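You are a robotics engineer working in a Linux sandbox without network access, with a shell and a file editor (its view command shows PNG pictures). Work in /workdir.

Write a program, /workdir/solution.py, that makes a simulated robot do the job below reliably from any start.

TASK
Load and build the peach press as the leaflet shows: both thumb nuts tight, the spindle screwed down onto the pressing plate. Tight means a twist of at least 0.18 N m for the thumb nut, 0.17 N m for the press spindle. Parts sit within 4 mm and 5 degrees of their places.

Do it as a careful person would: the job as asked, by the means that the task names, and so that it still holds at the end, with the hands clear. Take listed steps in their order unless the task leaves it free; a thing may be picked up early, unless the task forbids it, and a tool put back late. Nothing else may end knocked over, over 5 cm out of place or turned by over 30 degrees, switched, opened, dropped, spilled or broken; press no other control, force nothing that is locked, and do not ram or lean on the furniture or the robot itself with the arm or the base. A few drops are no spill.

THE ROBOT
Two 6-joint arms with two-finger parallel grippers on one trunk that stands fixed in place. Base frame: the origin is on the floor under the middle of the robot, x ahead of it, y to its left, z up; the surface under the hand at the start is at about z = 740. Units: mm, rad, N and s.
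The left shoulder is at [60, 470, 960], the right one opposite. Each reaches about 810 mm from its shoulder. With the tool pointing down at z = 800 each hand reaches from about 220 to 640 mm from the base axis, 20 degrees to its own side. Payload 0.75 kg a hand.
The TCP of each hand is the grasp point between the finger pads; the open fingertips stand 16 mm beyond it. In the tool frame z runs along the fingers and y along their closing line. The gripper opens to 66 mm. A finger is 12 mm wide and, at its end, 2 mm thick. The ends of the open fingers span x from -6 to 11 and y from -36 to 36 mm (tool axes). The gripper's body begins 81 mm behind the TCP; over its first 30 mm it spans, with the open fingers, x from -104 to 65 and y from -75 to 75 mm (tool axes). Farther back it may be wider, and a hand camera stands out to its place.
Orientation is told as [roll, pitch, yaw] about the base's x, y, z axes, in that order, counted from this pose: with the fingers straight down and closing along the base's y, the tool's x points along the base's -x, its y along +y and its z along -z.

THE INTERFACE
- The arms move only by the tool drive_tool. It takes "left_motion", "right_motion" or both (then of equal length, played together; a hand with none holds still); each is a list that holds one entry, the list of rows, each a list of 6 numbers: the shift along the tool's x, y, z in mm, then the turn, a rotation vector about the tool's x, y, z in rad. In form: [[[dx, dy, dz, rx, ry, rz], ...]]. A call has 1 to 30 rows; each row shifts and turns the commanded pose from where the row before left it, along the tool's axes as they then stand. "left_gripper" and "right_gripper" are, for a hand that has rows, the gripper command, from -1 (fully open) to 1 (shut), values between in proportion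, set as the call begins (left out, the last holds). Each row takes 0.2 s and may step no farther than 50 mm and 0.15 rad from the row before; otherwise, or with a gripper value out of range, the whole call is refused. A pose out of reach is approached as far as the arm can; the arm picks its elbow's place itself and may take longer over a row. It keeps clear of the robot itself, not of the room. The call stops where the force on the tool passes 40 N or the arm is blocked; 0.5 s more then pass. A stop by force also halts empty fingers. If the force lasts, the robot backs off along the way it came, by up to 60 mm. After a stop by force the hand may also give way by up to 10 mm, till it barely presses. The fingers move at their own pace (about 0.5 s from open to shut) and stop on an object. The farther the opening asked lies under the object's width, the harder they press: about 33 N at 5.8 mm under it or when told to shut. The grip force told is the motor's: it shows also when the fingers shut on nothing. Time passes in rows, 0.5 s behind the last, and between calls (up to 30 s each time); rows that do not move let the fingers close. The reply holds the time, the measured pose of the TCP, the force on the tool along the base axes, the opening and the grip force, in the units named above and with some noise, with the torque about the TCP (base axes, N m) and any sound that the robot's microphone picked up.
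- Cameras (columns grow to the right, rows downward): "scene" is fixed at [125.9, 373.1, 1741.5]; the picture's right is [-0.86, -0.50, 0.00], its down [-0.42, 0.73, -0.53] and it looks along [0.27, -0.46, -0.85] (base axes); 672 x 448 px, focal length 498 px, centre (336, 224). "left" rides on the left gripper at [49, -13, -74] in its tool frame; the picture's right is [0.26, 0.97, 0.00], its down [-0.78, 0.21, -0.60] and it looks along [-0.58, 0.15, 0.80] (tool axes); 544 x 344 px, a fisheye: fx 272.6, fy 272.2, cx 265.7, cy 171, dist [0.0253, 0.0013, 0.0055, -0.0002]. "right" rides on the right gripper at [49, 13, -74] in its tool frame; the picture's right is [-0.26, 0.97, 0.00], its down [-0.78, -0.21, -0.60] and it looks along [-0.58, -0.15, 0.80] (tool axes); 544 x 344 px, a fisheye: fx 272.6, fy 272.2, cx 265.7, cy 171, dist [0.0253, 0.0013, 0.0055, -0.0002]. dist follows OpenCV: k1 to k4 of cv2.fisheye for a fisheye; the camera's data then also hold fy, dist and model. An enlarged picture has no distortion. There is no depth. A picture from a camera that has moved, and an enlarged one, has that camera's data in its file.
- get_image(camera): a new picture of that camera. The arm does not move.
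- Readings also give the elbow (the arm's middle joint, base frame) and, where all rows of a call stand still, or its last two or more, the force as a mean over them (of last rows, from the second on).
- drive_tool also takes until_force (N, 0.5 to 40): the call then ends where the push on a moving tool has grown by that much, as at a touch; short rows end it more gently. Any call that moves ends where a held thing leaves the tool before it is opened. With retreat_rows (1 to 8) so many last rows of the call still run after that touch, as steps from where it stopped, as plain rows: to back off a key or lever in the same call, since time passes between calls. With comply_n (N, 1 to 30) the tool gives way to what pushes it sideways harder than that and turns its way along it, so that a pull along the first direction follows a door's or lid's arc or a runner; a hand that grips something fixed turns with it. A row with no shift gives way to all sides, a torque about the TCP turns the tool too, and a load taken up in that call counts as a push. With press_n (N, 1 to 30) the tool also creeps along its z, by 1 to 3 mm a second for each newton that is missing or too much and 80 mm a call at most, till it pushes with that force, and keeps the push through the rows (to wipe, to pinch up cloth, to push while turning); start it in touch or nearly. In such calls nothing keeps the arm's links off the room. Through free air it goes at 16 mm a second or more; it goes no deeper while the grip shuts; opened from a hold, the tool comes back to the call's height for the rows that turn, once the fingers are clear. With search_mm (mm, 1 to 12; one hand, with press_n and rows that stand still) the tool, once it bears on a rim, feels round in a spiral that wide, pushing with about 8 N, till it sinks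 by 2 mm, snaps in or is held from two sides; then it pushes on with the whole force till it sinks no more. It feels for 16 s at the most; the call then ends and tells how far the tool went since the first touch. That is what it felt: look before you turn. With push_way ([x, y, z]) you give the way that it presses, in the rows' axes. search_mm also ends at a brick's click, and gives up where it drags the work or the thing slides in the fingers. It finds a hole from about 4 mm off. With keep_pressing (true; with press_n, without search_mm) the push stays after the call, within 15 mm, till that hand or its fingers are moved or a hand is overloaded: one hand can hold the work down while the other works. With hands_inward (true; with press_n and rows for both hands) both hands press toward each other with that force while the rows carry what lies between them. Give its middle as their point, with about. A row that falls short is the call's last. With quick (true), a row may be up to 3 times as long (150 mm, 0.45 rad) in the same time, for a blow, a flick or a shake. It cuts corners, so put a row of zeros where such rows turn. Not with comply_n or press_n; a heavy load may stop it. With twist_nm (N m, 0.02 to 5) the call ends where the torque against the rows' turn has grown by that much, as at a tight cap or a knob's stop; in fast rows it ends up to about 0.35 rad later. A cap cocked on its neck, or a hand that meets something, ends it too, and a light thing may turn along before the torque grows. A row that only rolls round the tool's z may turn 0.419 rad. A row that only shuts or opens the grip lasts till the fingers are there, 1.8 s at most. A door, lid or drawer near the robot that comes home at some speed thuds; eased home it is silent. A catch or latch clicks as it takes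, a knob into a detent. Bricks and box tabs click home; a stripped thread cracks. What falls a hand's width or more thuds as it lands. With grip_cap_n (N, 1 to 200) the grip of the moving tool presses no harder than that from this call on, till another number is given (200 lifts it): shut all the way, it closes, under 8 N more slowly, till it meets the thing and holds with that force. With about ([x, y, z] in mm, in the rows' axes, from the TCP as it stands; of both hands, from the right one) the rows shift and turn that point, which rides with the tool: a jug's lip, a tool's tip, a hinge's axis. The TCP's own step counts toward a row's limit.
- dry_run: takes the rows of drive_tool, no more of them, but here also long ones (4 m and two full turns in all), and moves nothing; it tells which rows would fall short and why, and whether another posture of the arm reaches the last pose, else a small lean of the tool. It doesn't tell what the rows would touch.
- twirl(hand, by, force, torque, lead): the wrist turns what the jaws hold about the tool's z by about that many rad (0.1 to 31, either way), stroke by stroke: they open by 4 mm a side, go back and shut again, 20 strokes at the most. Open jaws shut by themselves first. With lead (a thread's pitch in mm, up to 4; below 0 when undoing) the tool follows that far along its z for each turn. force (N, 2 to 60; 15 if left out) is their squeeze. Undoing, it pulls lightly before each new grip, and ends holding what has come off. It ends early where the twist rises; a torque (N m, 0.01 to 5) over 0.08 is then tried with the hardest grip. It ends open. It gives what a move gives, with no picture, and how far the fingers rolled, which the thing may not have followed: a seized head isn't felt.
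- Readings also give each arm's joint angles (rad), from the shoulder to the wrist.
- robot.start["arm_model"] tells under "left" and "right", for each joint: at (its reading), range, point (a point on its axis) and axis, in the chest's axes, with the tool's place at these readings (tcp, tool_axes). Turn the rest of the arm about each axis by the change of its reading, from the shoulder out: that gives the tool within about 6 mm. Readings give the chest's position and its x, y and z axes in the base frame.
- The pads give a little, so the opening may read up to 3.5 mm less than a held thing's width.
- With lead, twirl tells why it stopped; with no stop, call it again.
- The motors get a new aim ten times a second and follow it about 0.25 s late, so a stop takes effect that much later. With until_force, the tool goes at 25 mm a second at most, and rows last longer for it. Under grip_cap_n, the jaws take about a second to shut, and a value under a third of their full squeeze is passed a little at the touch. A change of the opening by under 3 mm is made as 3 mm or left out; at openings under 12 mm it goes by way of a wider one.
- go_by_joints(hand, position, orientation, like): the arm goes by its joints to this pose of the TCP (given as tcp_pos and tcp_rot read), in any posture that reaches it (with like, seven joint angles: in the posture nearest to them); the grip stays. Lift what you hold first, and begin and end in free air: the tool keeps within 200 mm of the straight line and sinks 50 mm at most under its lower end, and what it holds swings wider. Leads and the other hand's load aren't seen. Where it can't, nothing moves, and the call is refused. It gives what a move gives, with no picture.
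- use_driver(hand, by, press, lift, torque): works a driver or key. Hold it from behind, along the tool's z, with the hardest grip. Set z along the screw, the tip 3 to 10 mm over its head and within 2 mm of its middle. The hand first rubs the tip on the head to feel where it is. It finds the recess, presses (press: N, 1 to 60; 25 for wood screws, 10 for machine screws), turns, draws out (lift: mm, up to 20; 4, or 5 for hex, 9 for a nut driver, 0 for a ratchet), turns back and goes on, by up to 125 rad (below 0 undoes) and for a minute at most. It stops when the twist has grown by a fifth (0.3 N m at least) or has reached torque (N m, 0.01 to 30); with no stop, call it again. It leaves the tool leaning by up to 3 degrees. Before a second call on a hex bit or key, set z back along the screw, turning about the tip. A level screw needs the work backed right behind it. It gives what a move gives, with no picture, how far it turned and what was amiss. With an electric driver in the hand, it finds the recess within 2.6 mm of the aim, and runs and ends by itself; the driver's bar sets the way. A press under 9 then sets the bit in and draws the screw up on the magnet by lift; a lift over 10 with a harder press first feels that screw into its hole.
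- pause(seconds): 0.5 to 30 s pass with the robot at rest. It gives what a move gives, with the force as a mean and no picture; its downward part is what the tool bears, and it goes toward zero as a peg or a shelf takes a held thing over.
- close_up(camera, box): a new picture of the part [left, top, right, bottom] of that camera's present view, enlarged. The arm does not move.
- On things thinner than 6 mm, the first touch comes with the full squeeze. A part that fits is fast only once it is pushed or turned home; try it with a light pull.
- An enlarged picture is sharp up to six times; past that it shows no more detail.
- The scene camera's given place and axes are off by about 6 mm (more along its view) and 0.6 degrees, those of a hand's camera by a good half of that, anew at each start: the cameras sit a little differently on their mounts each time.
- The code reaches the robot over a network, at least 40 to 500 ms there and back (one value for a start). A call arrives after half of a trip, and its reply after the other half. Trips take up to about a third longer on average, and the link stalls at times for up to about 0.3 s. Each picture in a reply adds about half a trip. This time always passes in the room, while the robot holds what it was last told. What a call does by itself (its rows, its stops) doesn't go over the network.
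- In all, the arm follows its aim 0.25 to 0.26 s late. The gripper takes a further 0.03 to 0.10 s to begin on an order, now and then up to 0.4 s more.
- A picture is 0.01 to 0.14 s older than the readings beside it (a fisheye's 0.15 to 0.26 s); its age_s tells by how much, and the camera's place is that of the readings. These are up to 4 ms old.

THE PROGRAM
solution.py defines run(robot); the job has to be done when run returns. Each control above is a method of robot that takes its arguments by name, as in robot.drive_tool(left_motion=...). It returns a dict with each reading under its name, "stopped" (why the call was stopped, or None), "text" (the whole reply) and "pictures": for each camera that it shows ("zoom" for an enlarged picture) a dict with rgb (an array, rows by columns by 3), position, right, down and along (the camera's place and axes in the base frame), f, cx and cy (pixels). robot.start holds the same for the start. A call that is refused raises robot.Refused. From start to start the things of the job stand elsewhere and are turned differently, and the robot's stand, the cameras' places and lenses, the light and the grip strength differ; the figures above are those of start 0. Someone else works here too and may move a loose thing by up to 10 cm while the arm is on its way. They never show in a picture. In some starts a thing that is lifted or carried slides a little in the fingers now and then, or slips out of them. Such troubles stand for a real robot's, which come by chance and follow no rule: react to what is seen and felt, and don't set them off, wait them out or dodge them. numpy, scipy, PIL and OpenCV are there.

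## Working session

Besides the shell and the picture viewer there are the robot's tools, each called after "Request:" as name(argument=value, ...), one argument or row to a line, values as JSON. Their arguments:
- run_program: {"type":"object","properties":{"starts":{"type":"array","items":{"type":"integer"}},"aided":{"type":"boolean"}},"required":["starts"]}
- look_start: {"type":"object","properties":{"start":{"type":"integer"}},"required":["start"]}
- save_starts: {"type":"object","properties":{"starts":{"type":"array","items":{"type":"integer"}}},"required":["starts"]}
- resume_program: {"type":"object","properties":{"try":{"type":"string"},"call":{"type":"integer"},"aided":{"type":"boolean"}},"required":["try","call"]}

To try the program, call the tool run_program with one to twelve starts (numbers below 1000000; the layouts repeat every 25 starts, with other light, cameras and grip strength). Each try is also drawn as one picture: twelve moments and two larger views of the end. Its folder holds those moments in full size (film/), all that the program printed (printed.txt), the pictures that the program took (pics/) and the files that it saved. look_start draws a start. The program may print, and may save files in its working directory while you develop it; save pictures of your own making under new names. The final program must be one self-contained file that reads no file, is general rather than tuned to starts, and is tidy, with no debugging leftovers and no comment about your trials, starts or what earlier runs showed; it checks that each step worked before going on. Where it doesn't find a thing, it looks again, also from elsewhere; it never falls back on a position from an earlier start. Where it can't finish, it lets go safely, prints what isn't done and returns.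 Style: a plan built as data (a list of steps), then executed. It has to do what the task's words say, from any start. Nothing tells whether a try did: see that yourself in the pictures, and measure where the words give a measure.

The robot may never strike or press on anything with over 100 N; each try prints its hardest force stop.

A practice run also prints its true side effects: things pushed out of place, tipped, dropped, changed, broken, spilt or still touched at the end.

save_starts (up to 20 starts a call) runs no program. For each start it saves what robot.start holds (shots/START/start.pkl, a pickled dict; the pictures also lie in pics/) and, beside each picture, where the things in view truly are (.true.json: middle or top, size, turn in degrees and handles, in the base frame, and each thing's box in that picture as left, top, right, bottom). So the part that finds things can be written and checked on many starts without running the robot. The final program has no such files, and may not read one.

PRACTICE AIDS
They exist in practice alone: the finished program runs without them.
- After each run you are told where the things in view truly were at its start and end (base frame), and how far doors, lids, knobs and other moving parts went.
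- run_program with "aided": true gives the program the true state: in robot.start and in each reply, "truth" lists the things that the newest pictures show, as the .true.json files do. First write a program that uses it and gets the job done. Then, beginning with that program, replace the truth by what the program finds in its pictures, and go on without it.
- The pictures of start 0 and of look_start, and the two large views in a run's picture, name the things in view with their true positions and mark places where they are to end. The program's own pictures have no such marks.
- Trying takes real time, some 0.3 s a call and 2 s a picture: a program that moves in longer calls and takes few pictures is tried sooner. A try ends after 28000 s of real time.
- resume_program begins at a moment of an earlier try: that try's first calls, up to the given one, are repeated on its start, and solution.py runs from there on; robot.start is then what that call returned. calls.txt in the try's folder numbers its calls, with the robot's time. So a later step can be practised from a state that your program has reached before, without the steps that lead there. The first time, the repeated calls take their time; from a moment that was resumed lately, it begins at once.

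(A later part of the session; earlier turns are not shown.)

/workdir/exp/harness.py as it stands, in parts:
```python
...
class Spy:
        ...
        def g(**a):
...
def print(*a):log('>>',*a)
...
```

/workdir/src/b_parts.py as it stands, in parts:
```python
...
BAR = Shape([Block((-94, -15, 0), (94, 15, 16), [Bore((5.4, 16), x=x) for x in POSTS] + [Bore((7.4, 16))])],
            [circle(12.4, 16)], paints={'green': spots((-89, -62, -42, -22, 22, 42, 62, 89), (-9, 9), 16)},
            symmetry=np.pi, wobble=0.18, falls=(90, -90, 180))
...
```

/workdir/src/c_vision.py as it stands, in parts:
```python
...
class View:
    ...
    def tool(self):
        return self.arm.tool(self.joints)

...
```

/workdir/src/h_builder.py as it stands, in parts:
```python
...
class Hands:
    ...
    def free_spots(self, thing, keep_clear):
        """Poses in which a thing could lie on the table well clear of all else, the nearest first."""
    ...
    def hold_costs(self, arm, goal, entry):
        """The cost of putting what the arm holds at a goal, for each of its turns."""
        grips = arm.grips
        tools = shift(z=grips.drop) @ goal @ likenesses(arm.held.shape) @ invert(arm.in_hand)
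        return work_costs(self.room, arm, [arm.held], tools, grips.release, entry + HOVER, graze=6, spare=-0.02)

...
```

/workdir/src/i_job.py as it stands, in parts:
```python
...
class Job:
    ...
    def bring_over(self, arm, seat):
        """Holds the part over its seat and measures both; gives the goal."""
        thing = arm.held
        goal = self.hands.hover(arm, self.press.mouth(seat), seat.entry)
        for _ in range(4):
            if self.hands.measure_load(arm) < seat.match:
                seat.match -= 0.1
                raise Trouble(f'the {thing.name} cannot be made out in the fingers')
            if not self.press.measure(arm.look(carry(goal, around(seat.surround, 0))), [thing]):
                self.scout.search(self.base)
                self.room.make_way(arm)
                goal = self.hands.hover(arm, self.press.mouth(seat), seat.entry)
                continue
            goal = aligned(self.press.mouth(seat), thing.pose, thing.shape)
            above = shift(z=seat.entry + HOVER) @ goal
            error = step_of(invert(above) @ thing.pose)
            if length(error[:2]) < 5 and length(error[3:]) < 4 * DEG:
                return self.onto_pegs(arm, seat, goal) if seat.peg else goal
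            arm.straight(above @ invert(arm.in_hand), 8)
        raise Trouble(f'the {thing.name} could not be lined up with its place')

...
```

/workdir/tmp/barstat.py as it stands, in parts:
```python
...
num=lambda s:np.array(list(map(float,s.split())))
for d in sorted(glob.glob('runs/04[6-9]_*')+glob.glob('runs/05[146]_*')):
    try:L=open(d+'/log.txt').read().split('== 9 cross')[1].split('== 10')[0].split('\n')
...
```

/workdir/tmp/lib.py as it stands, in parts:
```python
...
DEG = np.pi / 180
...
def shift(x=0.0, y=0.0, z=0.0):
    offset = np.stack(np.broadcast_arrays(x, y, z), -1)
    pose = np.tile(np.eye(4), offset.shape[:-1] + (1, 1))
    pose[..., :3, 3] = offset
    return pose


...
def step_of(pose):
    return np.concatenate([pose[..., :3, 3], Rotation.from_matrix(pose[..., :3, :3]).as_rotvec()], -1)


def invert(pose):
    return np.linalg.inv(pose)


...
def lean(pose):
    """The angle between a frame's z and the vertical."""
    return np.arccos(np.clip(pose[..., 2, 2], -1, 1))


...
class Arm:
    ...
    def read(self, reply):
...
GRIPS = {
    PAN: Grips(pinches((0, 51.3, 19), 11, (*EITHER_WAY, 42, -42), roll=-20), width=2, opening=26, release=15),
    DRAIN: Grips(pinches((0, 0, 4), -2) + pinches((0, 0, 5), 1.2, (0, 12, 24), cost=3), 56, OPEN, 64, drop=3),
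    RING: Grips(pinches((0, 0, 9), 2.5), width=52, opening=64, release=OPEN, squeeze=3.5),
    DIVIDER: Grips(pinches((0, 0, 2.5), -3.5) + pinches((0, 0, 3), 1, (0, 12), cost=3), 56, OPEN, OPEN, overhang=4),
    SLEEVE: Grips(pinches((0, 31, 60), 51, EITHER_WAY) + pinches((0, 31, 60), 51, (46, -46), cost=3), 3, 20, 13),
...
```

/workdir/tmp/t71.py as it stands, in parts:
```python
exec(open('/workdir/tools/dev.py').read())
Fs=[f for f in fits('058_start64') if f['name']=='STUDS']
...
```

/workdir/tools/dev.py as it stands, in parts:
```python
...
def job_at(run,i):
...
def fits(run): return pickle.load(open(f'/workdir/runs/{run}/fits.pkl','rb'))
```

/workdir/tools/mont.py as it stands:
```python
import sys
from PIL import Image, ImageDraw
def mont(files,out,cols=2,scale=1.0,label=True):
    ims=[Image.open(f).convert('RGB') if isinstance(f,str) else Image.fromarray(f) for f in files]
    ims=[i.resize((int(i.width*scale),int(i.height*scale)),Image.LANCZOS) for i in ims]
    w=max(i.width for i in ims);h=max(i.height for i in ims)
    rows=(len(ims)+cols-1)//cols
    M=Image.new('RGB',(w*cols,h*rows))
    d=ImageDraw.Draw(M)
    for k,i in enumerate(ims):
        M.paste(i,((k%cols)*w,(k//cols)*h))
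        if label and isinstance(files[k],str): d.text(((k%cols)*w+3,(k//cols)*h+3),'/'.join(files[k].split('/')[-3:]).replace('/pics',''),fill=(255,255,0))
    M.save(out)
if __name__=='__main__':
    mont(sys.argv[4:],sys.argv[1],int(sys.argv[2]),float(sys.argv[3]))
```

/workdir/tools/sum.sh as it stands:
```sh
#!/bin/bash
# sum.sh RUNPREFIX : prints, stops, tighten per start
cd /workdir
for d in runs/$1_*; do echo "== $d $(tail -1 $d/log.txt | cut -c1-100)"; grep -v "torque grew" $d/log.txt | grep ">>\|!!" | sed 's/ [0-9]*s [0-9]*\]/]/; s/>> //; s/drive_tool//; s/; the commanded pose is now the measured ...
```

```bash
cd /workdir && tools/sum.sh 060
```

```text
== runs/060_start58 [1338 1775s 2526] == end
[112] !!  ['stopped in row 10 (left hand): the held thing left the tool'] [112] cross bar: the cross bar slipped out of the fingers [114] cross bar: looking for it again [198] second nut: looking for it again [249] !!  ['stops so far: 1', 'stopped in row 18 (left hand): the arm was blocked'] [517] second peach ring: it does not sit well, taking it up again [754] cross bar: it does not go down, trying again [970] first nut: tight at 0.35 N m [1163] second nut: tight at 0.36 N m [1335] press spindle: tight at 0.34 N m 
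== runs/060_start78 [1051 1625s 2199] == end
[759] first nut: tight at 0.34 N m [910] second nut: tight at 0.35 N m [1048] press spindle: tight at 0.35 N m 
== runs/060_start80 [1048 1707s 2342] == end
[506] !!  ['heard: thud', 'stopped in row 7 (right hand): the held thing left the tool'] [506] cross bar: the cross bar slipped out of the fingers [508] cross bar: looking for it again [745] first nut: tight at 0.37 N m [907] second nut: tight at 0.35 N m [1045] press spindle: tight at 0.36 N m 
== runs/060_start82 [1123 1703s 2407] == end
[352] divider plate: it does not sit well, taking it up again [441] press sleeve: looking for it again [584] !!  ['stops so far: 1, the hardest at 40 N', 'stopped in row 4 (right hand): the force on the tool passe [584] The right arm was stopped on its way. [634] cross bar: it does not go down, trying again [635] !!  ['stops so far: 1, the hardest at 40 N', 'stopped in row 10 (right hand): the held thing left the to [635] cross bar: the cross bar slipped out of the fingers [637] cross bar: looking for it again [801] first nut: tight at 0.34 N m [955] second nut: tight at 0.35 N m [1120] press spindle: tight at 0.35 N m 
== runs/060_start86 [1241 1832s 2367] == end
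[303] juice pan: it does not sit well, taking it up again [948] first nut: tight at 0.35 N m [1095] second nut: tight at 0.37 N m [1238] press spindle: tight at 0.33 N m 
== runs/060_start87 [975 1588s 2297] == end
[461] cross bar: it does not go down, trying again [462] !!  ['stopped in row 9 (right hand): the held thing left the tool'] [462] cross bar: the cross bar slipped out of the fingers [464] cross bar: looking for it again [656] first nut: tight at 0.35 N m [820] second nut: tight at 0.36 N m [972] press spindle: tight at 0.35 N m 
== runs/060_start90 
[479] cross bar: looking for it again [513] !!  ['right hand out of reach, approached as far as the arm can: row 1 (row 1: joint 2, 5 at its end (1  [523] cross bar: the cross bar could not be lined up with its place 
== runs/060_start92 [1207 1665s 2326] == end
[432] second peach ring: it does not sit well, taking it up again [519] press sleeve: it does not go down, trying again [876] first nut: tight at 0.38 N m [1035] second nut: tight at 0.35 N m [1204] press spindle: tight at 0.35 N m 
```

```bash
cd /workdir && for s in 58 82 87 90 78 86; do echo "== $s"; awk '/== 10/,/== 11/' runs/060_start$s/log.txt | grep -v "examine\|find_caught\|recheck\|==" | awk '!(/measure_load/ && p==$1){print} {p=(/measure_load/)?$1:""}' | sed 's/ [0-9]*s [0-9]*\]/]/; s/  */ /g; s/ p[01].[0-9]*//; s/measure_load/load/; s/onto_pegs BARE_STUD/peg/; s/moved //' | cut -c1-130 | head -16; done
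```

```text
== 58
[715] grip left 29.6 30.5 tilt 30 q [-0.65, 0.92, 1.22, -0.41, 1.35, 2.26]
[720] load BAR e0.87 s0.61 [ 1.4 -0.1 -1.6] [-0.6 -0.2 -0. ] truth [ 6.1 -10.3 -1.8]
[722] measure PRESS e0.76 s0.18 [ 1.1 -1.2 0.6] [ 0.5 -0.2 0.2] truth [ 6.3 -9.4 1.1]
[725] ~ look pressing(396,-52,820,-151,0)
[725] peg e0.70 s0.71 [ 0.2 -2. -1.6] [0.2 0. 0. ] 
[728] peg e0.64 s0.68 [-0.8 -1.6 -1.3] [ 0. -0. -0.] 
[754] ~ look bar(395,-52,863,-45,0)
[754] load BAR e0.89 s0.57 [-0.1 -0. -3.4] [-0.2 0.2 -0. ] truth [ 5.9 -9.9 -0.8]
[754] >> cross bar: it does not go down, trying again
[759] ~ look sleeve(395,-53,789,165,0) ring0(394,-55,772,-25,0) ring1(396,-53,793,-14,0) bar(396,-51,914,-45,5)
[759] load BAR e0.89 s0.63 [-0.4 0.1 -0.8] [ 0.1 5.1 -0. ] truth [ 7. -10.6 -1.1]
[761] measure PRESS e0.78 s0.20 [-0.2 0.2 0.3] [ 0.5 -0.1 -0.1] truth [ 6.3 -9.6 0.8]
[764] load BAR e0.88 s0.64 [ 0.2 0.1 -0.1] [0.2 0. 0. ] truth [ 6.5 -10.6 -1.6]
[766] measure PRESS e0.75 s0.20 [ 0.3 -0.1 -0.2] [ 0.5 -0.2 0.1] truth [ 6.2 -9.3 0.3]
[769] peg e0.61 s0.62 [ 0.4 -2.4 -0.4] [0.1 0. 0. ] 
[772] peg e0.75 s0.90 [ 0.6 -0.6 -0.4] [ 0.4 -0. 0. ] 
== 82
[581] grip right 31.5 32.8 tilt 21 q [0.18, 1.17, 0.66, 0.31, 0.98, 1.79]
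[584] !! drive_tool ['stops so far: 1, the hardest at 40 N', 'stopped in row 4 (right hand): the force on the tool passed its limi
[584] >> The right arm was stopped on its way.
[590] ~ look bar(378,-94,901,168,8)
[590] load BAR e0.75 s0.62 [ 0.4 -0. -1.6] [-0.3 -1.5 0.3] truth [-1.8 -5.6 -0.6]
[592] ~ look bar(377,-94,901,168,8)
[592] measure PRESS e0.62 s0.12 [0.8 1.4 0.2] [ 0. 0.1 -0.3] truth [-1.2 -5.2 0.7]
[595] ~ look bar(380,-93,912,167,7)
[595] load BAR e0.79 s0.61 [-0.3 0. -0.1] [ 0.3 0. -0. ] truth [-1.3 -5.3 -1.3]
[598] ~ look bar(380,-93,913,167,7)
[598] measure PRESS e0.57 s0.15 [-0.2 -0.2 0.6] [0.1 0.2 0. ] truth [-1.3 -5.4 1.1]
[601] peg e0.78 s0.97 [ 0.1 0.3 -0.3] [ 0. 0. -0.] 
[604] peg e0.75 s1.00 [ 0.2 -0.7 -0.6] [ 0.2 -0.1 -0. ] 
[634] >> cross bar: it does not go down, trying again
[635] !! drive_tool ['stops so far: 1, the hardest at 40 N', 'stopped in row 10 (right hand): the held thing left the tool; the co
[635] >> cross bar: the cross bar slipped out of the fingers
== 87
[432] grip right 32.8 22.0 tilt 15 q [0.34, 0.28, 2.43, -0.49, 0.6, -0.46]
[436] ~ look bar(308,-145,907,-5,5)
[436] load BAR e0.85 s0.70 [-0.3 -0.8 1. ] [-1.8 0.6 0.3] truth [ 2.6 4.2 -0.9]
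[438] ~ look bar(309,-145,907,-5,5)
[438] measure PRESS e0.68 s0.18 [0.1 0.4 0.1] [-0.3 0. -0.2] truth [2.1 2.8 0.6]
[441] peg e0.75 s1.00 [ 0.1 0.7 -0.3] [-0.2 -0. 0. ] 
[444] peg e0.81 s0.83 [ 0. 1.8 -0.5] [-0.2 0.1 -0. ] 
[461] >> cross bar: it does not go down, trying again
[462] !! drive_tool ['stopped in row 9 (right hand): the held thing left the tool; the commanded pose is now the measured one']
[462] >> cross bar: the cross bar slipped out of the fingers
[464] >> cross bar: looking for it again
[470] ~ look sleeve(309,-138,789,152,0) ring0(308,-138,772,-107,0) divider(308,-137,782,-93,0) ring1(308,-140,793,-91,0) bar(308,-
== 90
[479] >> cross bar: looking for it again
[500] grip right 29.7 19.6 tilt 15 q [0.19, 0.29, 2.48, 0.28, 0.63, 0.29]
[505] ~ look bar(342,-37,903,171,42)
[505] load BAR e0.34 s0.61 [ 3.2 -1. -2. ] [-0.5 0.5 0.2] truth [-7.6 -1.2 -2.3]
[507] ~ look bar(342,-36,903,171,42)
[507] measure PRESS e0.74 s0.25 [-0.3 -0.1 0.3] [-0.1 0.1 -0.2] truth [-2.5 -2. 0.8]
[510] ~ look divider(336,-35,782,64,0)
[510] load BAR e0.28 s0.76 [-2.7 0.4 -1.1] [ 0.2 2.8 -0.1] truth [-1.3 -3.3 -0.5]
[512] ~ look pan(336,-35,765,-85,0)
[512] measure PRESS e0.64 s0.02 [ 0.6 -0.2 0.2] [-0. -0. 0.1] truth [-3. -1.6 0.7]
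[513] !! drive_tool ['right hand out of reach, approached as far as the arm can: row 1 (row 1: joint 2, 5 at its end (1 is at the 
[515] load BAR e0.82 s0.70 [-0.1 -0. -0. ] [ 0. -0. -0.2] truth [-2.4 -2.4 0.1]
[517] ~ look pan(336,-34,765,-85,0)
[517] measure PRESS e0.74 s0.02 [ 0.1 -0.1 0. ] [-0. -0. 0.1] truth [-3. -1.5 0.5]
[520] ~ look base(324,-32,811,-10,0) pan(324,-32,765,-84,0) drain(324,-33,760,126,0) sleeve(325,-33,789,-115,0) ring0(324,-34,772,
[520] load BAR e0.38 s0.67 [-2.5 0.1 -2.6] [-0.1 1.8 -2.7] truth [-8.8 -1.2 2.4]
== 78
[566] grip right 31.6 25.0 tilt 21 q [0.56, 1.05, 0.88, 0.19, 0.89, -1.25]
[571] ~ look bar(374,-102,901,-73,7)
[571] load BAR e0.80 s0.60 [-0.2 -0.9 -1.9] [-4.3 -0.5 -0.1] truth [ 3.1 -1.7 0.6]
[573] measure PRESS e0.73 s0.40 [ 0.7 0.5 -0.8] [ 0.2 0.1 -0.2] truth [ 3.2 0.3 -0.3]
[576] ~ look bar(374,-100,916,-73,1)
[576] load BAR e0.93 s0.59 [ 0.1 -0.1 -0.1] [-0.1 -0. -0. ] truth [ 3.3 -1.2 -0.7]
[578] ~ look bar(374,-100,917,-73,1)
[578] measure PRESS e0.80 s0.32 [-0.8 0. -0. ] [ 0.2 0.3 -0. ] truth [ 3.2 -0.2 0.5]
[581] peg e0.68 s1.00 [-1.2 -0. -0.5] [-0. -0.1 0. ] 
[584] peg e0.67 s1.00 [-0.9 0.4 0.2] [-0. -0.1 0. ] 
[605] ~ look bar(375,-103,864,-73,2)
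[605] load BAR e0.93 s0.54 [ 0.2 -0.3 -0.1] [-1.6 -0.9 0.1] truth [ 2.9 -0.9 -0.9]
[610] ~ look bar(375,-103,863,-73,0)
[610] measure PRESS e0.72 s0.43 [0.1 0. 0.2] [ 0.1 -0.1 0.2] truth [ 3.2 -0.7 0.7]
[610] is_seated BAR e0.86 s0.81 [-0.4 -0.6 -0.8] [-0.5 0.3 -0.1] truth [ 3. -1. -0.6]
== 86
[728] grip right 29.4 32.7 tilt 15 q [1.14, 0.98, 1.02, 0.11, 0.92, -0.46]
[733] ~ look bar(346,-131,916,-178,2)
[733] load BAR e0.79 s0.53 [ 0.4 -0.1 -0.6] [ 0.5 -1. -0. ] truth [3.7 3.6 0.6]
[736] ~ look bar(345,-131,915,-178,2)
[736] measure PRESS e0.89 s0.21 [-0.6 0.6 0.7] [ 0.4 -0.1 -0.9] truth [2.3 2.8 1.2]
[739] peg e0.67 s1.00 [ 1. 0.1 -0.1] [-0.2 -0. 0. ] 
[742] peg e0.70 s1.00 [ 1. 1.5 -0.4] [-0.3 -0.2 0. ] 
[758] ~ look bar(346,-131,866,-178,1)
[758] load BAR e0.84 s0.49 [ 0.2 -0. -0.1] [-0.1 -0.4 0.2] truth [ 3.8 3.4 -0.4]
[764] ~ look bar(346,-131,863,-178,0)
[764] measure PRESS e0.76 s0.37 [0.1 0.2 0.5] [ 0.1 -0.1 0.4] truth [2.4 3.5 1. ]
[764] is_seated BAR e0.85 s0.79 [ 1.2 0.6 -0.9] [-0.5 0.2 0. ] truth [ 3.6 3.1 -0.3]
```

```bash
cd /workdir && sed -n 1,75p src/g_grips.py; sed -n '/^def fit_held/,/^def [a-z]*(/p' src/c_vision.py | head -30
```

```text
# ---------------------------------------------------------------- grips

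STAND_OFF = 48.0
LINE_OF_SIGHT = unit(np.array([-49.0, 0, 74]))    # from the camera to the pads, in the tool's axes


def pinch(point, lowest, tilt, flip, roll=0.0):
    """A tool pose with the pads at a point, closing along y, and the fingertips down to z = lowest."""
    beyond = (point[2] - lowest - 5.5 * abs(np.sin(tilt))) / (np.cos(tilt) * np.cos(roll))
    return (shift(*point) @ turn('x', roll) @ pointing(0, tilt, flip)
            @ shift(-2 * min(abs(tilt) / 0.2, 1), 0, min(beyond, 16) - 16))


@dataclass
class Grips:
    """The ways to hold a shape, as (tool pose in the shape's frame, cost), and how to work the fingers."""
    ways: list
    width: float
    opening: float
    release: float
    squeeze: float = 200.0
    drop: float = 0.8       # from how high the thing is let go
    overhang: float = 0.0   # how much higher on the bare table, for the fingertips to stay off it
    sight: tuple = (0, 60)  # from how many degrees off its axis the hand's camera measures it well

    @cached_property
    def tools(self):
        return np.array([tool for tool, _ in self.ways])

    @cached_property
    def costs(self):
        return np.array([cost for _, cost in self.ways])

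    @cached_property
    def sight_costs(self):
        angle = np.arccos(-self.tools[:, 2, :3] @ LINE_OF_SIGHT) / DEG
        beyond = np.maximum(np.maximum(self.sight[0] - angle, angle - self.sight[1]), 0)
        return np.where(beyond < 22, (beyond / 12) ** 2, np.inf)


def pinches(point, lowest, tilts=(0, 12, 24, 34, 44), roll=0.0, cost=0.0):
    return [(pinch(point, lowest, tilt * DEG, flip, roll * DEG), cost + (tilt / 45) ** 2)
            for tilt in tilts for flip in (0, np.pi)]


def odd_pinches(point, depth, tilts, roll=0.0):
    """Grips from the side or the foot of a thing, with the fingertips `depth` mm beyond a point."""
    return [(shift(*point) @ turn('x', roll * DEG) @ pointing(0, tilt * DEG, flip) @ shift(-2, 0, depth - 16),
             abs(180 - tilt) / 30) for tilt in tilts for flip in (0, np.pi)]


EITHER_WAY = (0, 16, -16, 32, -32)
GRIPS = {
    PAN: Grips(pinches((0, 51.3, 19), 11, (*EITHER_WAY, 42, -42), roll=-20), width=2, opening=26, release=15),
    DRAIN: Grips(pinches((0, 0, 4), -2) + pinches((0, 0, 5), 1.2, (0, 12, 24), cost=3), 56, OPEN, 64, drop=3),
    RING: Grips(pinches((0, 0, 9), 2.5), width=52, opening=64, release=OPEN, squeeze=3.5),
    DIVIDER: Grips(pinches((0, 0, 2.5), -3.5) + pinches((0, 0, 3), 1, (0, 12), cost=3), 56, OPEN, OPEN, overhang=4),
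    SLEEVE: Grips(pinches((0, 31, 60), 51, EITHER_WAY) + pinches((0, 31, 60), 51, (46, -46), cost=3), 3, 20, 13),
    PRESSER: Grips(pinches((0, 0, 28), 20), width=22, opening=40, release=32),
    BAR: Grips([way for x in (0, 25, -25, 50, -50) for roll in (0, 14, -14)
                for way in pinches((x, 0, 9), 6 if roll else 3, (0, 15, 30, 42), roll, (x / 25) ** 2 + abs(roll) / 7)],
               width=30, opening=44, release=42),
    NUT: Grips(pinches((0, 0, 11), 3), width=30, opening=46, release=40, sight=(0, 48)),
    SPINDLE: Grips([(shift(z=69) @ pointing(0, tilt * DEG, flip) @ shift(-2 * (tilt > 0), 0, -back),
                     (tilt + 12 * back) / 100)
                    for back in (4, 10) for tilt in (0, 30, 45, 60, 75, 90, 105, 120) for flip in (0, np.pi)],
                   width=48, opening=60, release=58, sight=(20, 60)),
}
# A thing that has fallen over is taken up by one of these, for the other hand to take it from there.
ODD_GRIPS = [
    (RING, Grips(odd_pinches((0, 0, 8), 7, [110, 130, 150]), 52, 64, 62, squeeze=3.5)),
    (SLEEVE, Grips(odd_pinches((0, 31, 7), 5, [120, 132, 228, 240]), 3, 20, 13)),
    (PRESSER, Grips(odd_pinches((0, 0, 3.4), 6, [110, 130, 150, 170]), 56, OPEN, OPEN)),
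    (BAR, Grips([way for x in (25, -25) for way in odd_pinches((x, 0, 8), 4, [140, 160, 180])], 30, 44, 42)),
def fit_held(view, shape, guess, others):
    """A fit of the held thing, which may have slid along the pads and swung between them.

    Only edges count here, as the hand shades the thing and is mirrored in it.
    """
    plain = replace(shape, paints={})
    best = fit(view, plain, guess, [1.5, 1.5, 1.5, 0.035, 0.035, 0.035], others, view.tool)
    for spread in ([4.5, 2, 4.5, 0.06, 0.2, 0.06], [7, 2, 7, 0.12, 0.45, 0.12]):
        slid = fit(view, plain, guess, spread, others, view.tool)
        best = slid if slid.edges > best.edges + 0.025 else best
        if best.edges > 0.6:
            break
    return best


def table_colour(views):
    """The colour of the wood as a camera shows it; other colours are told from it."""
    colours = np.vstack([view.colours[view.free][::23] for view in views])
    warmth = colours[:, 0] - colours[:, 1]
    return np.median(colours[(warmth > 0.2) & (warmth < 1.0) & (colours[:, 2] > 4.3)], 0)


def search_spacing(shape):
    return np.clip(shape.radius / 10, 2.0, 14.0)


def patch(shape, low, high, ground):
```

```bash
cd /workdir && python tools/mont.py tmp/m.png 3 0.9 runs/060_start82/ov0595.jpg runs/060_start87/ov0436.jpg runs/060_start78/ov0571.jpg runs/060_start78/ov0576.jpg runs/060_start90/ov0505.jpg runs/060_start90/ov0515.jpg
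```

```text
(no output)
```

View /workdir/tmp/m.png

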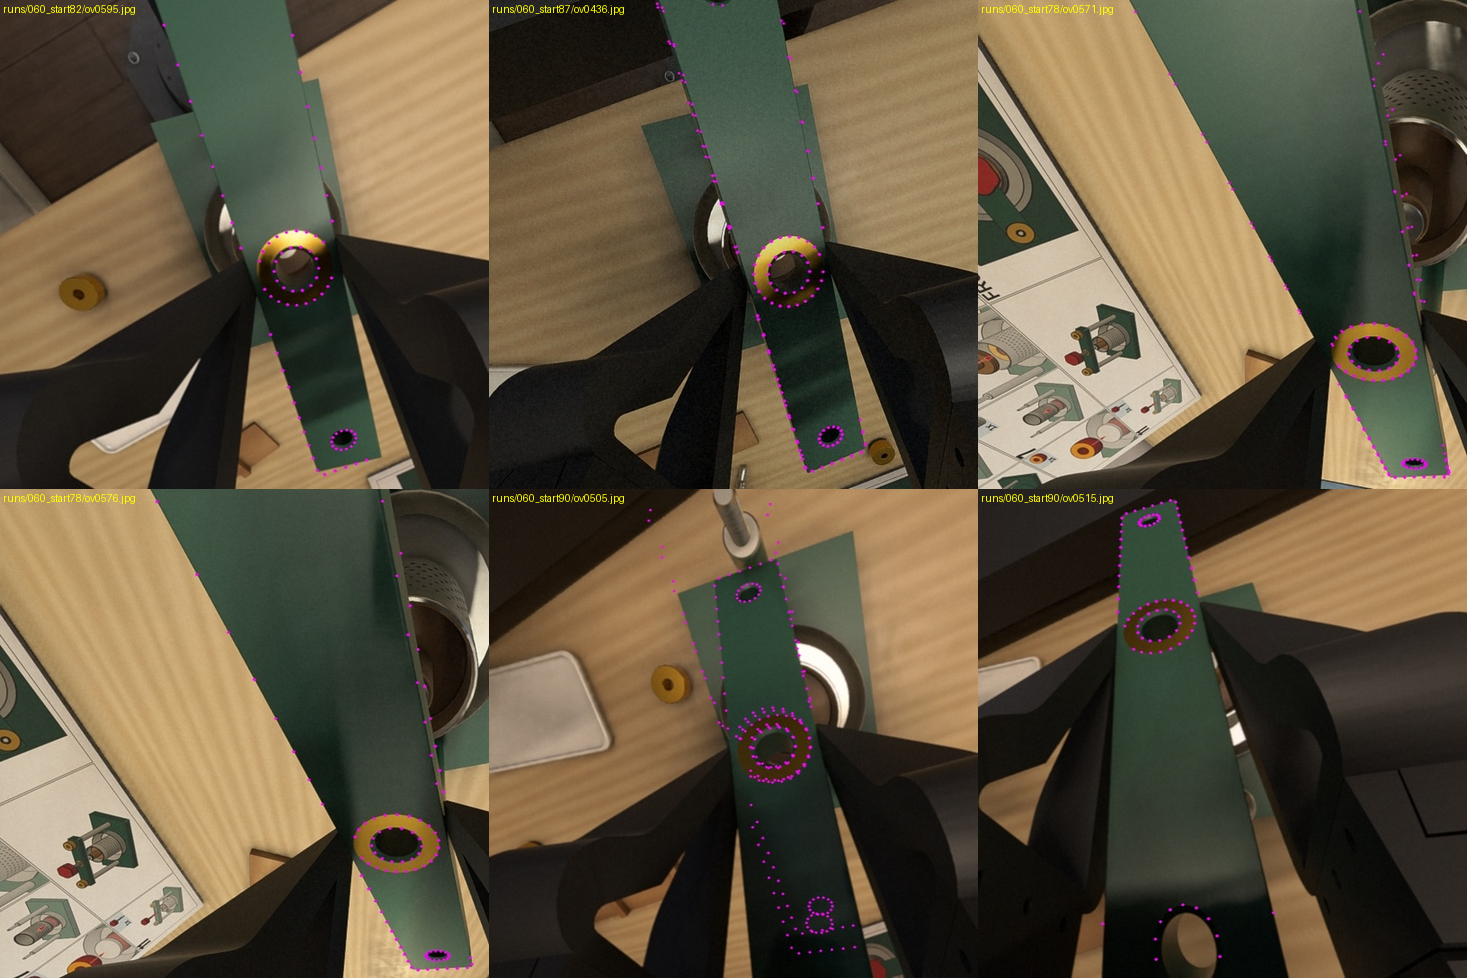

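```bash
cd /workdir && awk '$1>=496 && $1<=524' runs/060_start90/trace.txt | cut -c1-135; awk '/== 10/,0' runs/060_start90/log.txt | grep -v "~" | sed -n 4,14p | cut -c1-150; tail -12 runs/060_start90/log.txt | cut -c1-150
```

```text
496 695 r settle<grasp<pick 4 [252.3, -399.2, 758.5] [0.19, 0.29, 2.49, 0.29, 0.62, 0.28] F [5, 1, -2] o 44.0 
497 696 r settle<grasp<pick 1 [252.3, -399.3, 758.6] [0.19, 0.29, 2.49, 0.29, 0.62, 0.28] F [-2, 0, -3] o 44.0 
498 696 r settle<grasp<pick 1 [252.6, -400.2, 759.0] [0.19, 0.29, 2.49, 0.28, 0.62, 0.29] F [-4, -2, -4] o 44.0 
499 697 r settle<grasp<pick 1 [254.5, -399.5, 759.3] [0.19, 0.29, 2.48, 0.28, 0.62, 0.29] F [-4, 0, -3] o 44.0 
500 698 r grip<grasp<pick 1 [256.2, -399.1, 760.0] [0.19, 0.29, 2.48, 0.28, 0.63, 0.29] F [-4, -2, -1] o 29.7 
501 700 r follow<straight<pick 5 [256.8, -398.4, 787.3] [0.19, 0.18, 2.48, 0.25, 0.73, 0.33] F [0, -1, -12] o 29.7 
502 703 r follow<travel<hover 12 [253.3, -397.3, 938.5] [0.19, -0.26, 2.3, 0.18, 1.34, 0.45] F [0, 1, -8] o 29.7 
503 707 r follow<travel<hover 16 [344.7, -38.6, 922.0] [0.88, 0.73, 0.96, 0.29, 1.61, 1.04] F [-8, -12, -4] o 29.7 
508 717 r follow<straight<bring_over 29 [363.8, -55.0, 926.0] [0.68, 1.23, 0.26, 0.96, 2.17, 1.21] F [0, -9, 2] o 29.7 
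513 722 r follow<straight<bring_over 13 [363.1, -55.7, 927.9] [0.67, 1.23, 0.27, 0.97, 2.18, 1.21] F [1, -6, 2] o 29.7 
518 729 r follow<straight<bring_over 14 [346.3, -62.1, 906.2] [0.66, 1.24, 0.48, 1.13, 2.18, 1.14] F [24, 1, -3] o 30.0 
523 736 r follow<straight<bring_over 7 [331.3, -51.3, 908.9] [0.69, 1.17, 0.59, 1.11, 2.13, 1.11] F [30, 5, -9] o 30.0 
524 737 l grip<free<careful 1 [378.5, 475.9, 1091.7] [0.0, -0.17, 1.66, -0.04, 1.6, -0.0] F [1, 0, 0] o 65.6 
[479 673s 753] >> cross bar: looking for it again
[488 685s 763]   recheck BAR e0.84 p1.00 s0.88 moved [-0.7  0.7  0. ] [-0.2 -0.4 -0.1] truth [ 0. -2.  0.]
[500 698s 770]   grip right 29.7 19.6 tilt 15 q [0.19, 0.29, 2.48, 0.28, 0.63, 0.29]
[505 708s 782]   measure_load BAR e0.34 p1.00 s0.61 moved [ 3.2 -1.  -2. ] [-0.5  0.5  0.2] truth [-7.6 -1.2 -2.3]
[505 708s 783]   measure_load BAR e0.41 p1.00 s0.63 moved [ 3.  -0.4 -7.1] [ 0.7 -3.6  1.2] truth [-6.9 -1.8 -7.5]
[505 708s 783]   measure_load BAR e0.87 p1.00 s0.60 moved [-7.5 -0.9  1.8] [ 0.2 42.   0.3] truth [-2.2 -2.2 -0.6]
[507 710s 790]   measure PRESS e0.74 p0.87 s0.25 moved [-0.3 -0.1  0.3] [-0.1  0.1 -0.2] truth [-2.5 -2.   0.8]
[510 718s 823]   measure_load BAR e0.28 p1.00 s0.76 moved [-2.7  0.4 -1.1] [ 0.2  2.8 -0.1] truth [-1.3 -3.3 -0.5]
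[510 718s 823]   measure_load BAR e0.81 p1.00 s0.70 moved [-3.3  0.2 -1.1] [ 0.7 16.7 -0.3] truth [-2.5 -2.9 -0.9]
[512 720s 833]   measure PRESS e0.64 p0.67 s0.02 moved [ 0.6 -0.2  0.2] [-0.  -0.   0.1] truth [-3.  -1.6  0.7]
[513 722s 840] !! drive_tool ['right hand out of reach, approached as far as the arm can: row 1 (row 1: joint 2, 5 at its end (1 is at the shoulder); 

Traceback (most recent call last):
  File "solution.py", line 2625, in run
  File "solution.py", line 2392, in seat_part
  File "solution.py", line 2392, in <genexpr>
  File "solution.py", line 2281, in careful
  File "solution.py", line 1746, in free
  File "solution.py", line 1730, in put_down
  File "solution.py", line 1869, in hover
<run_path>.Trouble: the cross bar cannot be put down there as it is held
```

```bash
cd /workdir && sed -n '/^def strain/,$p' src/e_room.py; sed -n '/^class Room/,/^def strain/p' src/e_room.py
```

```text
class Room:
    """The table and all that is known to stand on it."""

    def __init__(self, arms, things):
        self.arms, self.things = arms, things
        self.front, self.right = 300.0, -610.0
        self.floor = TABLE + 265

    def others(self, *left_out):
        return [thing for thing in self.things if thing.pose is not None and thing not in left_out]

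    def resting_places(self, thing, low, high, raised):
        """The places in a rectangle where a thing could lie: on the table beside the others, or on top of them."""
        places, others = patch(thing.shape, low, high, TABLE), self.others(thing)
        margin = 0.3 * min(thing.shape.radius, 30)
        if raised:
            levels = spots([0], [0], 0) + np.arange(150, 0, -4)[:, None] * [0, 0, 1]
            borne = gap_to(others, places[:, None] + levels, margin) < margin
            return (places + levels[borne.argmax(1)] - [0, 0, margin - 2])[borne.any(1)]
        parts = [other for other in others if thing.shape in GRIPS and other.shape not in TRAYS]
        parts += [Thing('', BEHIND_LEAFLET, other.pose) for other in others if other.shape is LEAFLET]
        return places[gap_to(parts, places + [0, 0, 8], margin) > margin]

    def bears(self, thing, pose):
        """Whether a thing in a pose touches the table or another thing."""
        points = carry(pose, thing.shape.creases[:, 0])
        return min(points[:, 2].min() - TABLE, gap_to(self.others(thing), points, 6).min()) < 6

    def bed(self, thing):
        """Slides a thing along the line of sight onto what bears it, as one picture tells distance poorly."""
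        shape, others = thing.shape, self.others(thing)
        rest = min(thing.rests, key=lambda pose: (round(abs(lean(pose) - lean(thing.pose)) / 0.4), pose[2, 3]))
        if shape not in GRIPS or abs(lean(rest) - lean(thing.pose)) > 0.08 + shape.wobble:
            return
        column = shift(*thing.middle[:2], TABLE + np.arange(PEDESTAL) + 0.5)[:, :3, 3]
        ground = TABLE + sum((tray.distance(column) < 0).sum() for tray in others if tray.shape in (DISH, BOARD))
        points = carry(thing.pose, shape.creases[::3, 0])
        if (shape.wobble < 0.02 and ground > TABLE) or all(other.distance(points).min() > 4 for other in others):
            axis, pivot = unit(np.cross([0, 0, 1], thing.pose[:3, 2])), shift(*thing.middle)
            levelled = pivot @ pose_of(np.r_[0, 0, 0, axis * (lean(rest) - lean(thing.pose))]) @ invert(pivot)
            sight = thing.middle - thing.seen_from
            height = ground + carry(rest, shape.middle[None])[0, 2] - thing.middle[2]
            if abs(height) < 25:
                thing.pose = shift(*sight * height / sight[2]) @ levelled @ thing.pose
        elif lean(rest) < 0.1:
            backs = shift(*np.outer(unit(thing.seen_from - thing.middle), np.arange(0, 6, 0.5)))
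            sunk = np.min([other.distance(carry(backs, points)).min(1) for other in others], 0)
            thing.pose = backs[np.minimum(sunk, 0).argmax()] @ thing.pose

    @contextmanager
    def minding(self, arm, joints):
        """Counts an arm that stands still in a posture among the things."""
        spheres = np.column_stack(arm_spheres(arm, joints, hand_spheres(arm.opening)))
        self.things.append(Thing('arm', Shape([Balls(spheres)]), shift()))
        try:
            yield
        finally:
            self.things.pop()

    def gaps(self, arm, joints, opening=None, left_out=()):
        """How far each of an arm's spheres is from all else; with no opening given, the hand is taken as it is."""
        hand = hand_spheres(arm.opening if opening is None else opening)
        if opening is None and arm.held:
            load = carry(arm.in_hand, arm.held.shape.creases[::3, 0])
            hand, left_out = np.vstack([hand, np.c_[load, np.zeros(len(load))]]), [arm.held, *left_out]
        centres, radii = arm_spheres(arm, joints, hand)
        x, y, z = np.moveaxis(centres, -1, 0)
        trunk = corner_distance(x - 178, z - 828)
        column = corner_distance(np.hypot(x - arm.shoulder[0], y - arm.shoulder[1]) - 110, z - 900)
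        things = gap_to(self.others(*left_out), centres, radii + 30)
        least = np.minimum.reduce([z - self.floor, y - self.right + 20, trunk, column, things])
        return np.minimum(least - radii, 30.0)

    def clearance(self, arm, joints, opening=None, left_out=()):
        return self.gaps(arm, joints, opening, left_out).min(-1)

    def way_up(self, arm, joints, extra):
        """The postures straight up from one, to `extra` mm over where the hand is in the open, if the arm can."""
        path = arm.solve(shift(z=np.arange(0, 241, 10)) @ arm.tool(joints))
        gaps = self.clearance(arm, path)
        fine = (joint_margin(path) > -0.1) & (gaps > min(gaps[0] - 1, 5))
        fine[1:] &= np.abs(np.diff(path, axis=0)).max(1) < 0.2
        fine[0] = True
        path, gaps = path[np.minimum.accumulate(fine)], gaps[np.minimum.accumulate(fine)]
        return path[:np.argmax(np.minimum(gaps, 19)) + 1 + extra // 10]

    def arc(self, arm, start, goal):
        """A way through the joint angles, raised at the shoulder by as much as it takes to be clear."""
        share = np.linspace(0, 1, 61)[:, None]
        ends = self.clearance(arm, np.array([start, goal])) - 2
        for lift in np.array([0, 2, 4, 7, 10, 14, 20, 30, 42, 56]) * DEG:
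            for wait in (0.0, 0.15, 0.25) if lift else (0.0,):
                progress = np.clip((share - wait) / (1 - 2 * wait), 0, 1)
                path = start + (goal - start) * (3 - 2 * progress) * progress ** 2
                path[:, 1:2] -= lift * np.sin(np.pi / 2 * np.minimum(4 * np.minimum(share, 1 - share), 1))
                places = arm.tool(path)[:, :3, 3]
                needed = np.minimum(ends[0] + 0.1 * length(places - places[0]),
                                    ends[1] + 0.1 * length(places - places[-1]))
                if path[:, 1].min() > JOINT_LOW[1] and (self.clearance(arm, path) >= np.minimum(needed, 22)).all():
                    return path[1:]
        return None

    def way(self, arm, goal, headroom):
        """The three legs of a way to a posture: straight up into the open, across, and straight down."""
        first = [int(np.clip(TABLE + 60 + headroom - arm.tool(end)[2, 3], 0, headroom)) for end in (arm.joints, goal)]
        for extra_up, extra_down in (first, (0, 0), (30, 30), (0, 80), (80, 0), (80, 80), (160, 160)):
            up, down = self.way_up(arm, arm.joints, extra_up), self.way_up(arm, goal, extra_down)[::-1]
            across = self.arc(arm, up[-1], down[0])
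            if across is not None:
                return up[1:], across, down[1:]
        return None

    def travel(self, arm, goal, must=True):
        """Takes the arm to a posture, a load on a low way; after a stop it goes on higher and more slowly."""
        for headroom, pace in ((0, 30) if arm.held else (40, 42), (80, 18), (240, 12)):
            legs = self.way(arm, goal, headroom)
            if legs is None:
                break
            if not arm.aim_known:
                arm.take_aim()
            if all(arm.follow(leg, min(pace, limit)) for leg, limit in zip(legs, (15, pace, 12)) if len(leg)):
                return True
            print(f'The {arm.side} arm was stopped on its way.')
        if must:
            raise Trouble(f'the {arm.side} arm has no clear way')
        return False

    def park(self, arm):
        posture = arm.solve(shift(*arm.shoulder + [320, 0, 125]) @ DOWN)
        if np.abs(arm.joints - posture).max() > 0.1:
            self.travel(arm, posture)

    def make_way(self, arm):
        for other in self.arms:
            if other is not arm:
                self.park(other)
```

```bash
cd /workdir && cat > tmp/t72.py <<'E'
exec(open('/workdir/tools/dev.py').read())
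for d in sorted(glob.glob('runs/05[146]_*')+glob.glob('runs/060_*')):
    try:F=[f for f in fits(d[5:]) if f['name']=='BAR' and f['who']=='measure_load']
    except Exception:continue
    if not F:continue
    f=F[0];h=invert(f['guess'])@f['tool'];last=[g for g in F if g['n']==f['n']][-1]
    ch=step_of(invert(f['guess'])@last['pose'])
    roll=np.arcsin(h[2,1])/DEG
    print(d[5:].replace('_start','/'),'x%.0f roll%.0f o%.1f'%((h@shift(z=3))[0,3],roll,f['opening']),'swing %.0f roll %.0f'%(ch[4]/DEG,ch[3]/DEG),end='; ')
E
python tmp/t72.py; echo; cat > tmp/t73.py <<'E'
exec(open('/workdir/tools/dev.py').read())
job=job_at('060_start90',99);h=job.hands;arm=job.arms[1];th=arm.held;arm.grips=GRIPS[BAR]
print(step_of(arm.in_hand),lean(arm.tool()@arm.in_hand)/DEG,lean(arm.in_hand)/DEG,arm.joints)
th.pose=arm.tool()@arm.in_hand
S=h.free_spots(th,());c=np.array([h.hold_costs(arm,s,0).min() for s in S[::3]]);print(len(S),np.isfinite(c).sum(),np.flatnonzero(np.isfinite(c))[:10]*3)
E
python tmp/t73.py; sed -n '/^def strain/,/^class Room/p' src/e_room.py; grep -n "def work_costs" -A22 src/*.py | cut -d- -f3- | cut -c1-125
```

```text
051/1 x0 roll0 o29.3 swing 0 roll -2; 051/11 x-0 roll-0 o29.4 swing 0 roll -0; 051/12 x5 roll14 o29.8 swing 1 roll 2; 051/15 x-5 roll0 o29.4 swing 0 roll 0; 051/17 x-0 roll0 o29.6 swing -1 roll -1; 051/18 x0 roll-0 o29.6 swing 0 roll -1; 051/19 x-0 roll15 o30.2 swing 0 roll -2; 051/8 x-0 roll-1 o29.4 swing -0 roll -0; 054/25 x1 roll0 o29.7 swing -0 roll -2; 054/28 x-1 roll-14 o30.2 swing -1 roll -5; 054/29 x0 roll-0 o29.4 swing -0 roll 1; 054/30 x1 roll-0 o29.6 swing 0 roll 0; 054/31 x0 roll0 o29.6 swing 0 roll -0; 054/32 x-3 roll-14 o29.3 swing -2 roll -11; 054/43 x-0 roll0 o29.6 swing 0 roll -0; 054/52 x-32 roll-0 o29.6 swing 1 roll 0; 056/51 x-1 roll1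 o29.6 swing -0 roll -1; 056/58 x-1 roll-0 o29.5 swing -1 roll 2; 056/59 x-0 roll-0 o29.6 swing 0 roll -1; 056/60 x32 roll-0 o29.6 swing 1 roll -0; 056/63 x25 roll-13 o29.7 swing -9 roll 10; 056/64 x-0 roll1 o29.8 swing 0 roll -0; 056/66 x2 roll-1 o29.6 swing 0 roll -1; 056/69 x8 roll-1 o29.4 swing 0 roll 0; 060/58 x0 roll0 o29.5 swing 0 roll 1; 060/78 x-1 roll-15 o30.3 swing -1 roll -8; 060/80 x-1 roll-1 o29.7 swing -0 roll -0; 060/82 x-4 roll15 o29.8 swing -1 roll -2; 060/86 x-0 roll0 o29.7 swing -0 roll 0; 060/87 x5 roll14 o32.8 swing -0 roll -1; 060/90 x-6 roll-0 o29.7 swing 42 roll 0; 060/92 x-29 roll0 o29.5 swing -0 roll 0; 
[-15.23  -0.54   8.52   2.52   0.08   1.85] 3.090860462447263 107.56896277908335 [0.69 1.17 0.6  1.11 2.13 1.11]
450 0 []
src/g_grips.py:111:def work_costs(room, arm, left_out, tools, opening, rise, graze=0.0, spare=0.0):
    """The cost of working at each of the tool poses.

    It is infinite where the arm lacks more than `graze` mm of room, or a joint has less than `spare` rad left.
    """
    costs = reach_costs(arm, tools, rise, spare)
    possible = np.isfinite(costs)
    if possible.any():
        gaps = room.gaps(arm, work_postures(arm, tools[possible], rise), opening, left_out)
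        tips, body = gaps[..., :TIP_SPHERES].min(-1), gaps[..., TIP_SPHERES:].min((-1, -2))
        lacking = np.maximum(np.maximum(-tips[:, 0], 1 - tips[:, 1:].min(1)), 0) + 2 * np.maximum(2 - body, 0)
        costs[possible] += (3 / (1 + tips[:, 1:].min(1).clip(0)) + 6 / (6 + tips[:, 3].clip(0)) + 8 / (4 + body.clip(0))
                            + np.where(lacking > graze, np.inf, 4 * (lacking > 0) + 3 * lacking))
    return costs
```

```bash
cd /workdir && awk '$1>=244 && $1<=252' runs/060_start58/trace.txt | cut -c1-135; grep -n "" runs/060_start58/log.txt | sed -n '/\[2[2-5][0-9] /p' | cut -c1-170 | head -20; sed -n '/    def follow/,/    def settle/p' src/d_arm.py
```

```text
244 377 l follow<straight<pull 5 [553.9, 97.4, 792.8] [0.43, 0.95, 1.2, 1.08, 0.84, -1.76] F [-9, 5, 3] o 43.6 
245 378 l settle<pull<careful 4 [556.1, 90.4, 783.3] [0.44, 0.98, 1.17, 1.09, 0.82, -1.75] F [0, 0, -1] o 43.6 
246 379 l settle<pull<careful 1 [556.4, 87.1, 784.1] [0.45, 0.98, 1.17, 1.1, 0.81, -1.75] F [-3, 1, 0] o 43.6 
247 380 l settle<pull<careful 1 [558.8, 85.2, 786.3] [0.45, 0.98, 1.17, 1.12, 0.8, -1.77] F [1, 1, 0] o 43.6 
248 380 l grip<pull<careful 1 [558.1, 84.5, 786.6] [0.45, 0.98, 1.17, 1.12, 0.8, -1.77] F [-2, 2, 0] o 15.5 
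249 385 l follow<straight<pull 30 [491.9, 70.3, 788.8] [0.57, 0.79, 1.58, 1.52, 0.55, -2.06] F [-7, -1, 0] o 15.6 STOP
250 391 l follow<straight<pull 28 [340.1, -34.0, 793.5] [0.94, 0.71, 1.75, 2.07, 0.41, -2.45] F [2, 12, 0] o 8.8 
251 392 l relax<pull<careful 2 [339.0, -35.2, 793.6] [0.94, 0.72, 1.75, 2.08, 0.42, -2.47] F [-2, -5, -11] o 8.7 
252 393 l grip<let_go<pull 1 [344.9, -32.6, 795.3] [0.93, 0.72, 1.75, 2.08, 0.42, -2.47] F [1, -2, -4] o 43.7 
37:[223 347s 456]   measure_load NUT e0.82 p1.00 s0.67 moved [ 0.9  2.  -0.7] [-2.5  1.5 -0. ] truth [  4.  -10.7  -0.3]
38:[223 347s 456]   measure_load NUT e0.83 p1.00 s0.67 moved [ 0.9  2.  -0.7] [-2.5  1.6  0. ] truth [  4.  -10.7  -0.3]
39:[236 360s 468]   recheck NUT e0.79 p0.96 s1.00 moved [-0.1  0.1  0.9] [-0.1 -0.1  0. ] truth [  3.2 -10.1   1.1]
40:[242 374s 479]   find_base BASE e0.73 p0.91 s0.83 moved [-0.5  0.3 -0.1] [ 0.   0.1 -0.3] truth [  6.2 -12.6   0.4]
41:[244 377s 481]     pull True [569.7  94.6 799.8] [571.4  94.1 802. ] F [-9.3  5.4  3. ] 43.6
42:[248 380s 483]   grip left 15.5 28.9 tilt 53 q [-0.45, 0.98, 1.17, -1.12, 0.8, 1.77]
43:[249 385s 487] !! drive_tool ['stops so far: 1', 'stopped in row 18 (left hand): the arm was blocked; the commanded pose is now the measured one']
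44:[249 385s 487]     pull False [507.4  72.7 791.5] [333.4 -42.5 793.6] F [-7.2 -0.7  0.1] 15.6
45:[250 391s 493]     pull True [352.9 -31.7 793.5] [330.7 -45.7 793.6] F [ 1.6 12.4 -0.5] 8.8
    def follow(self, path, pace=30.0, **options):
        """Runs through joint angles at about `pace` mm a row, leading each joint by its friction."""
        path = np.vstack([self.joints, path])
        moving = np.clip(np.diff(path, axis=0) / (0.05 * DEG), -1, 1)
        aims = np.vstack([self.aim, path[1:] + self.sag + moving * FRICTION_BAND])
        steps = self.steps(aims)
        spent = np.cumsum(np.r_[0, np.maximum(length(steps[:, :3]), 300 * length(steps[:, 3:])) + 1e-6])
        marks = np.linspace(0, spent[-1], int(spent[-1] / pace) + 2)[1:]
        rows = np.stack([np.interp(marks, spent, column) for column in aims.T], -1)
        if not self.drive(np.vstack([rows, rows[-1]]), **options):
            return False
        sliding = (np.abs(moving[-1]) == 1) & (np.abs(path[-1] - path[len(path) * 2 // 3 - 1]) > FRICTION_BAND)
        self.sag += sliding * 0.6 * np.clip(path[-1] - self.joints, -0.7 * DEG, 0.7 * DEG)
        return True

    def straight(self, goal, pace=15.0, **options):
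        """Moves the tool along a straight line."""
        step = step_of(invert(self.tool()) @ goal)
        count = int(max(length(step[:3]), 200 * length(step[3:])) / 10) + 1
        return self.follow(self.solve(between(self.tool(), goal, count)), pace, **options)

    def settle(self, goal, riding=np.eye(4), across=0.5, upright=1.0, spin=2 * DEG, tries=10):
```

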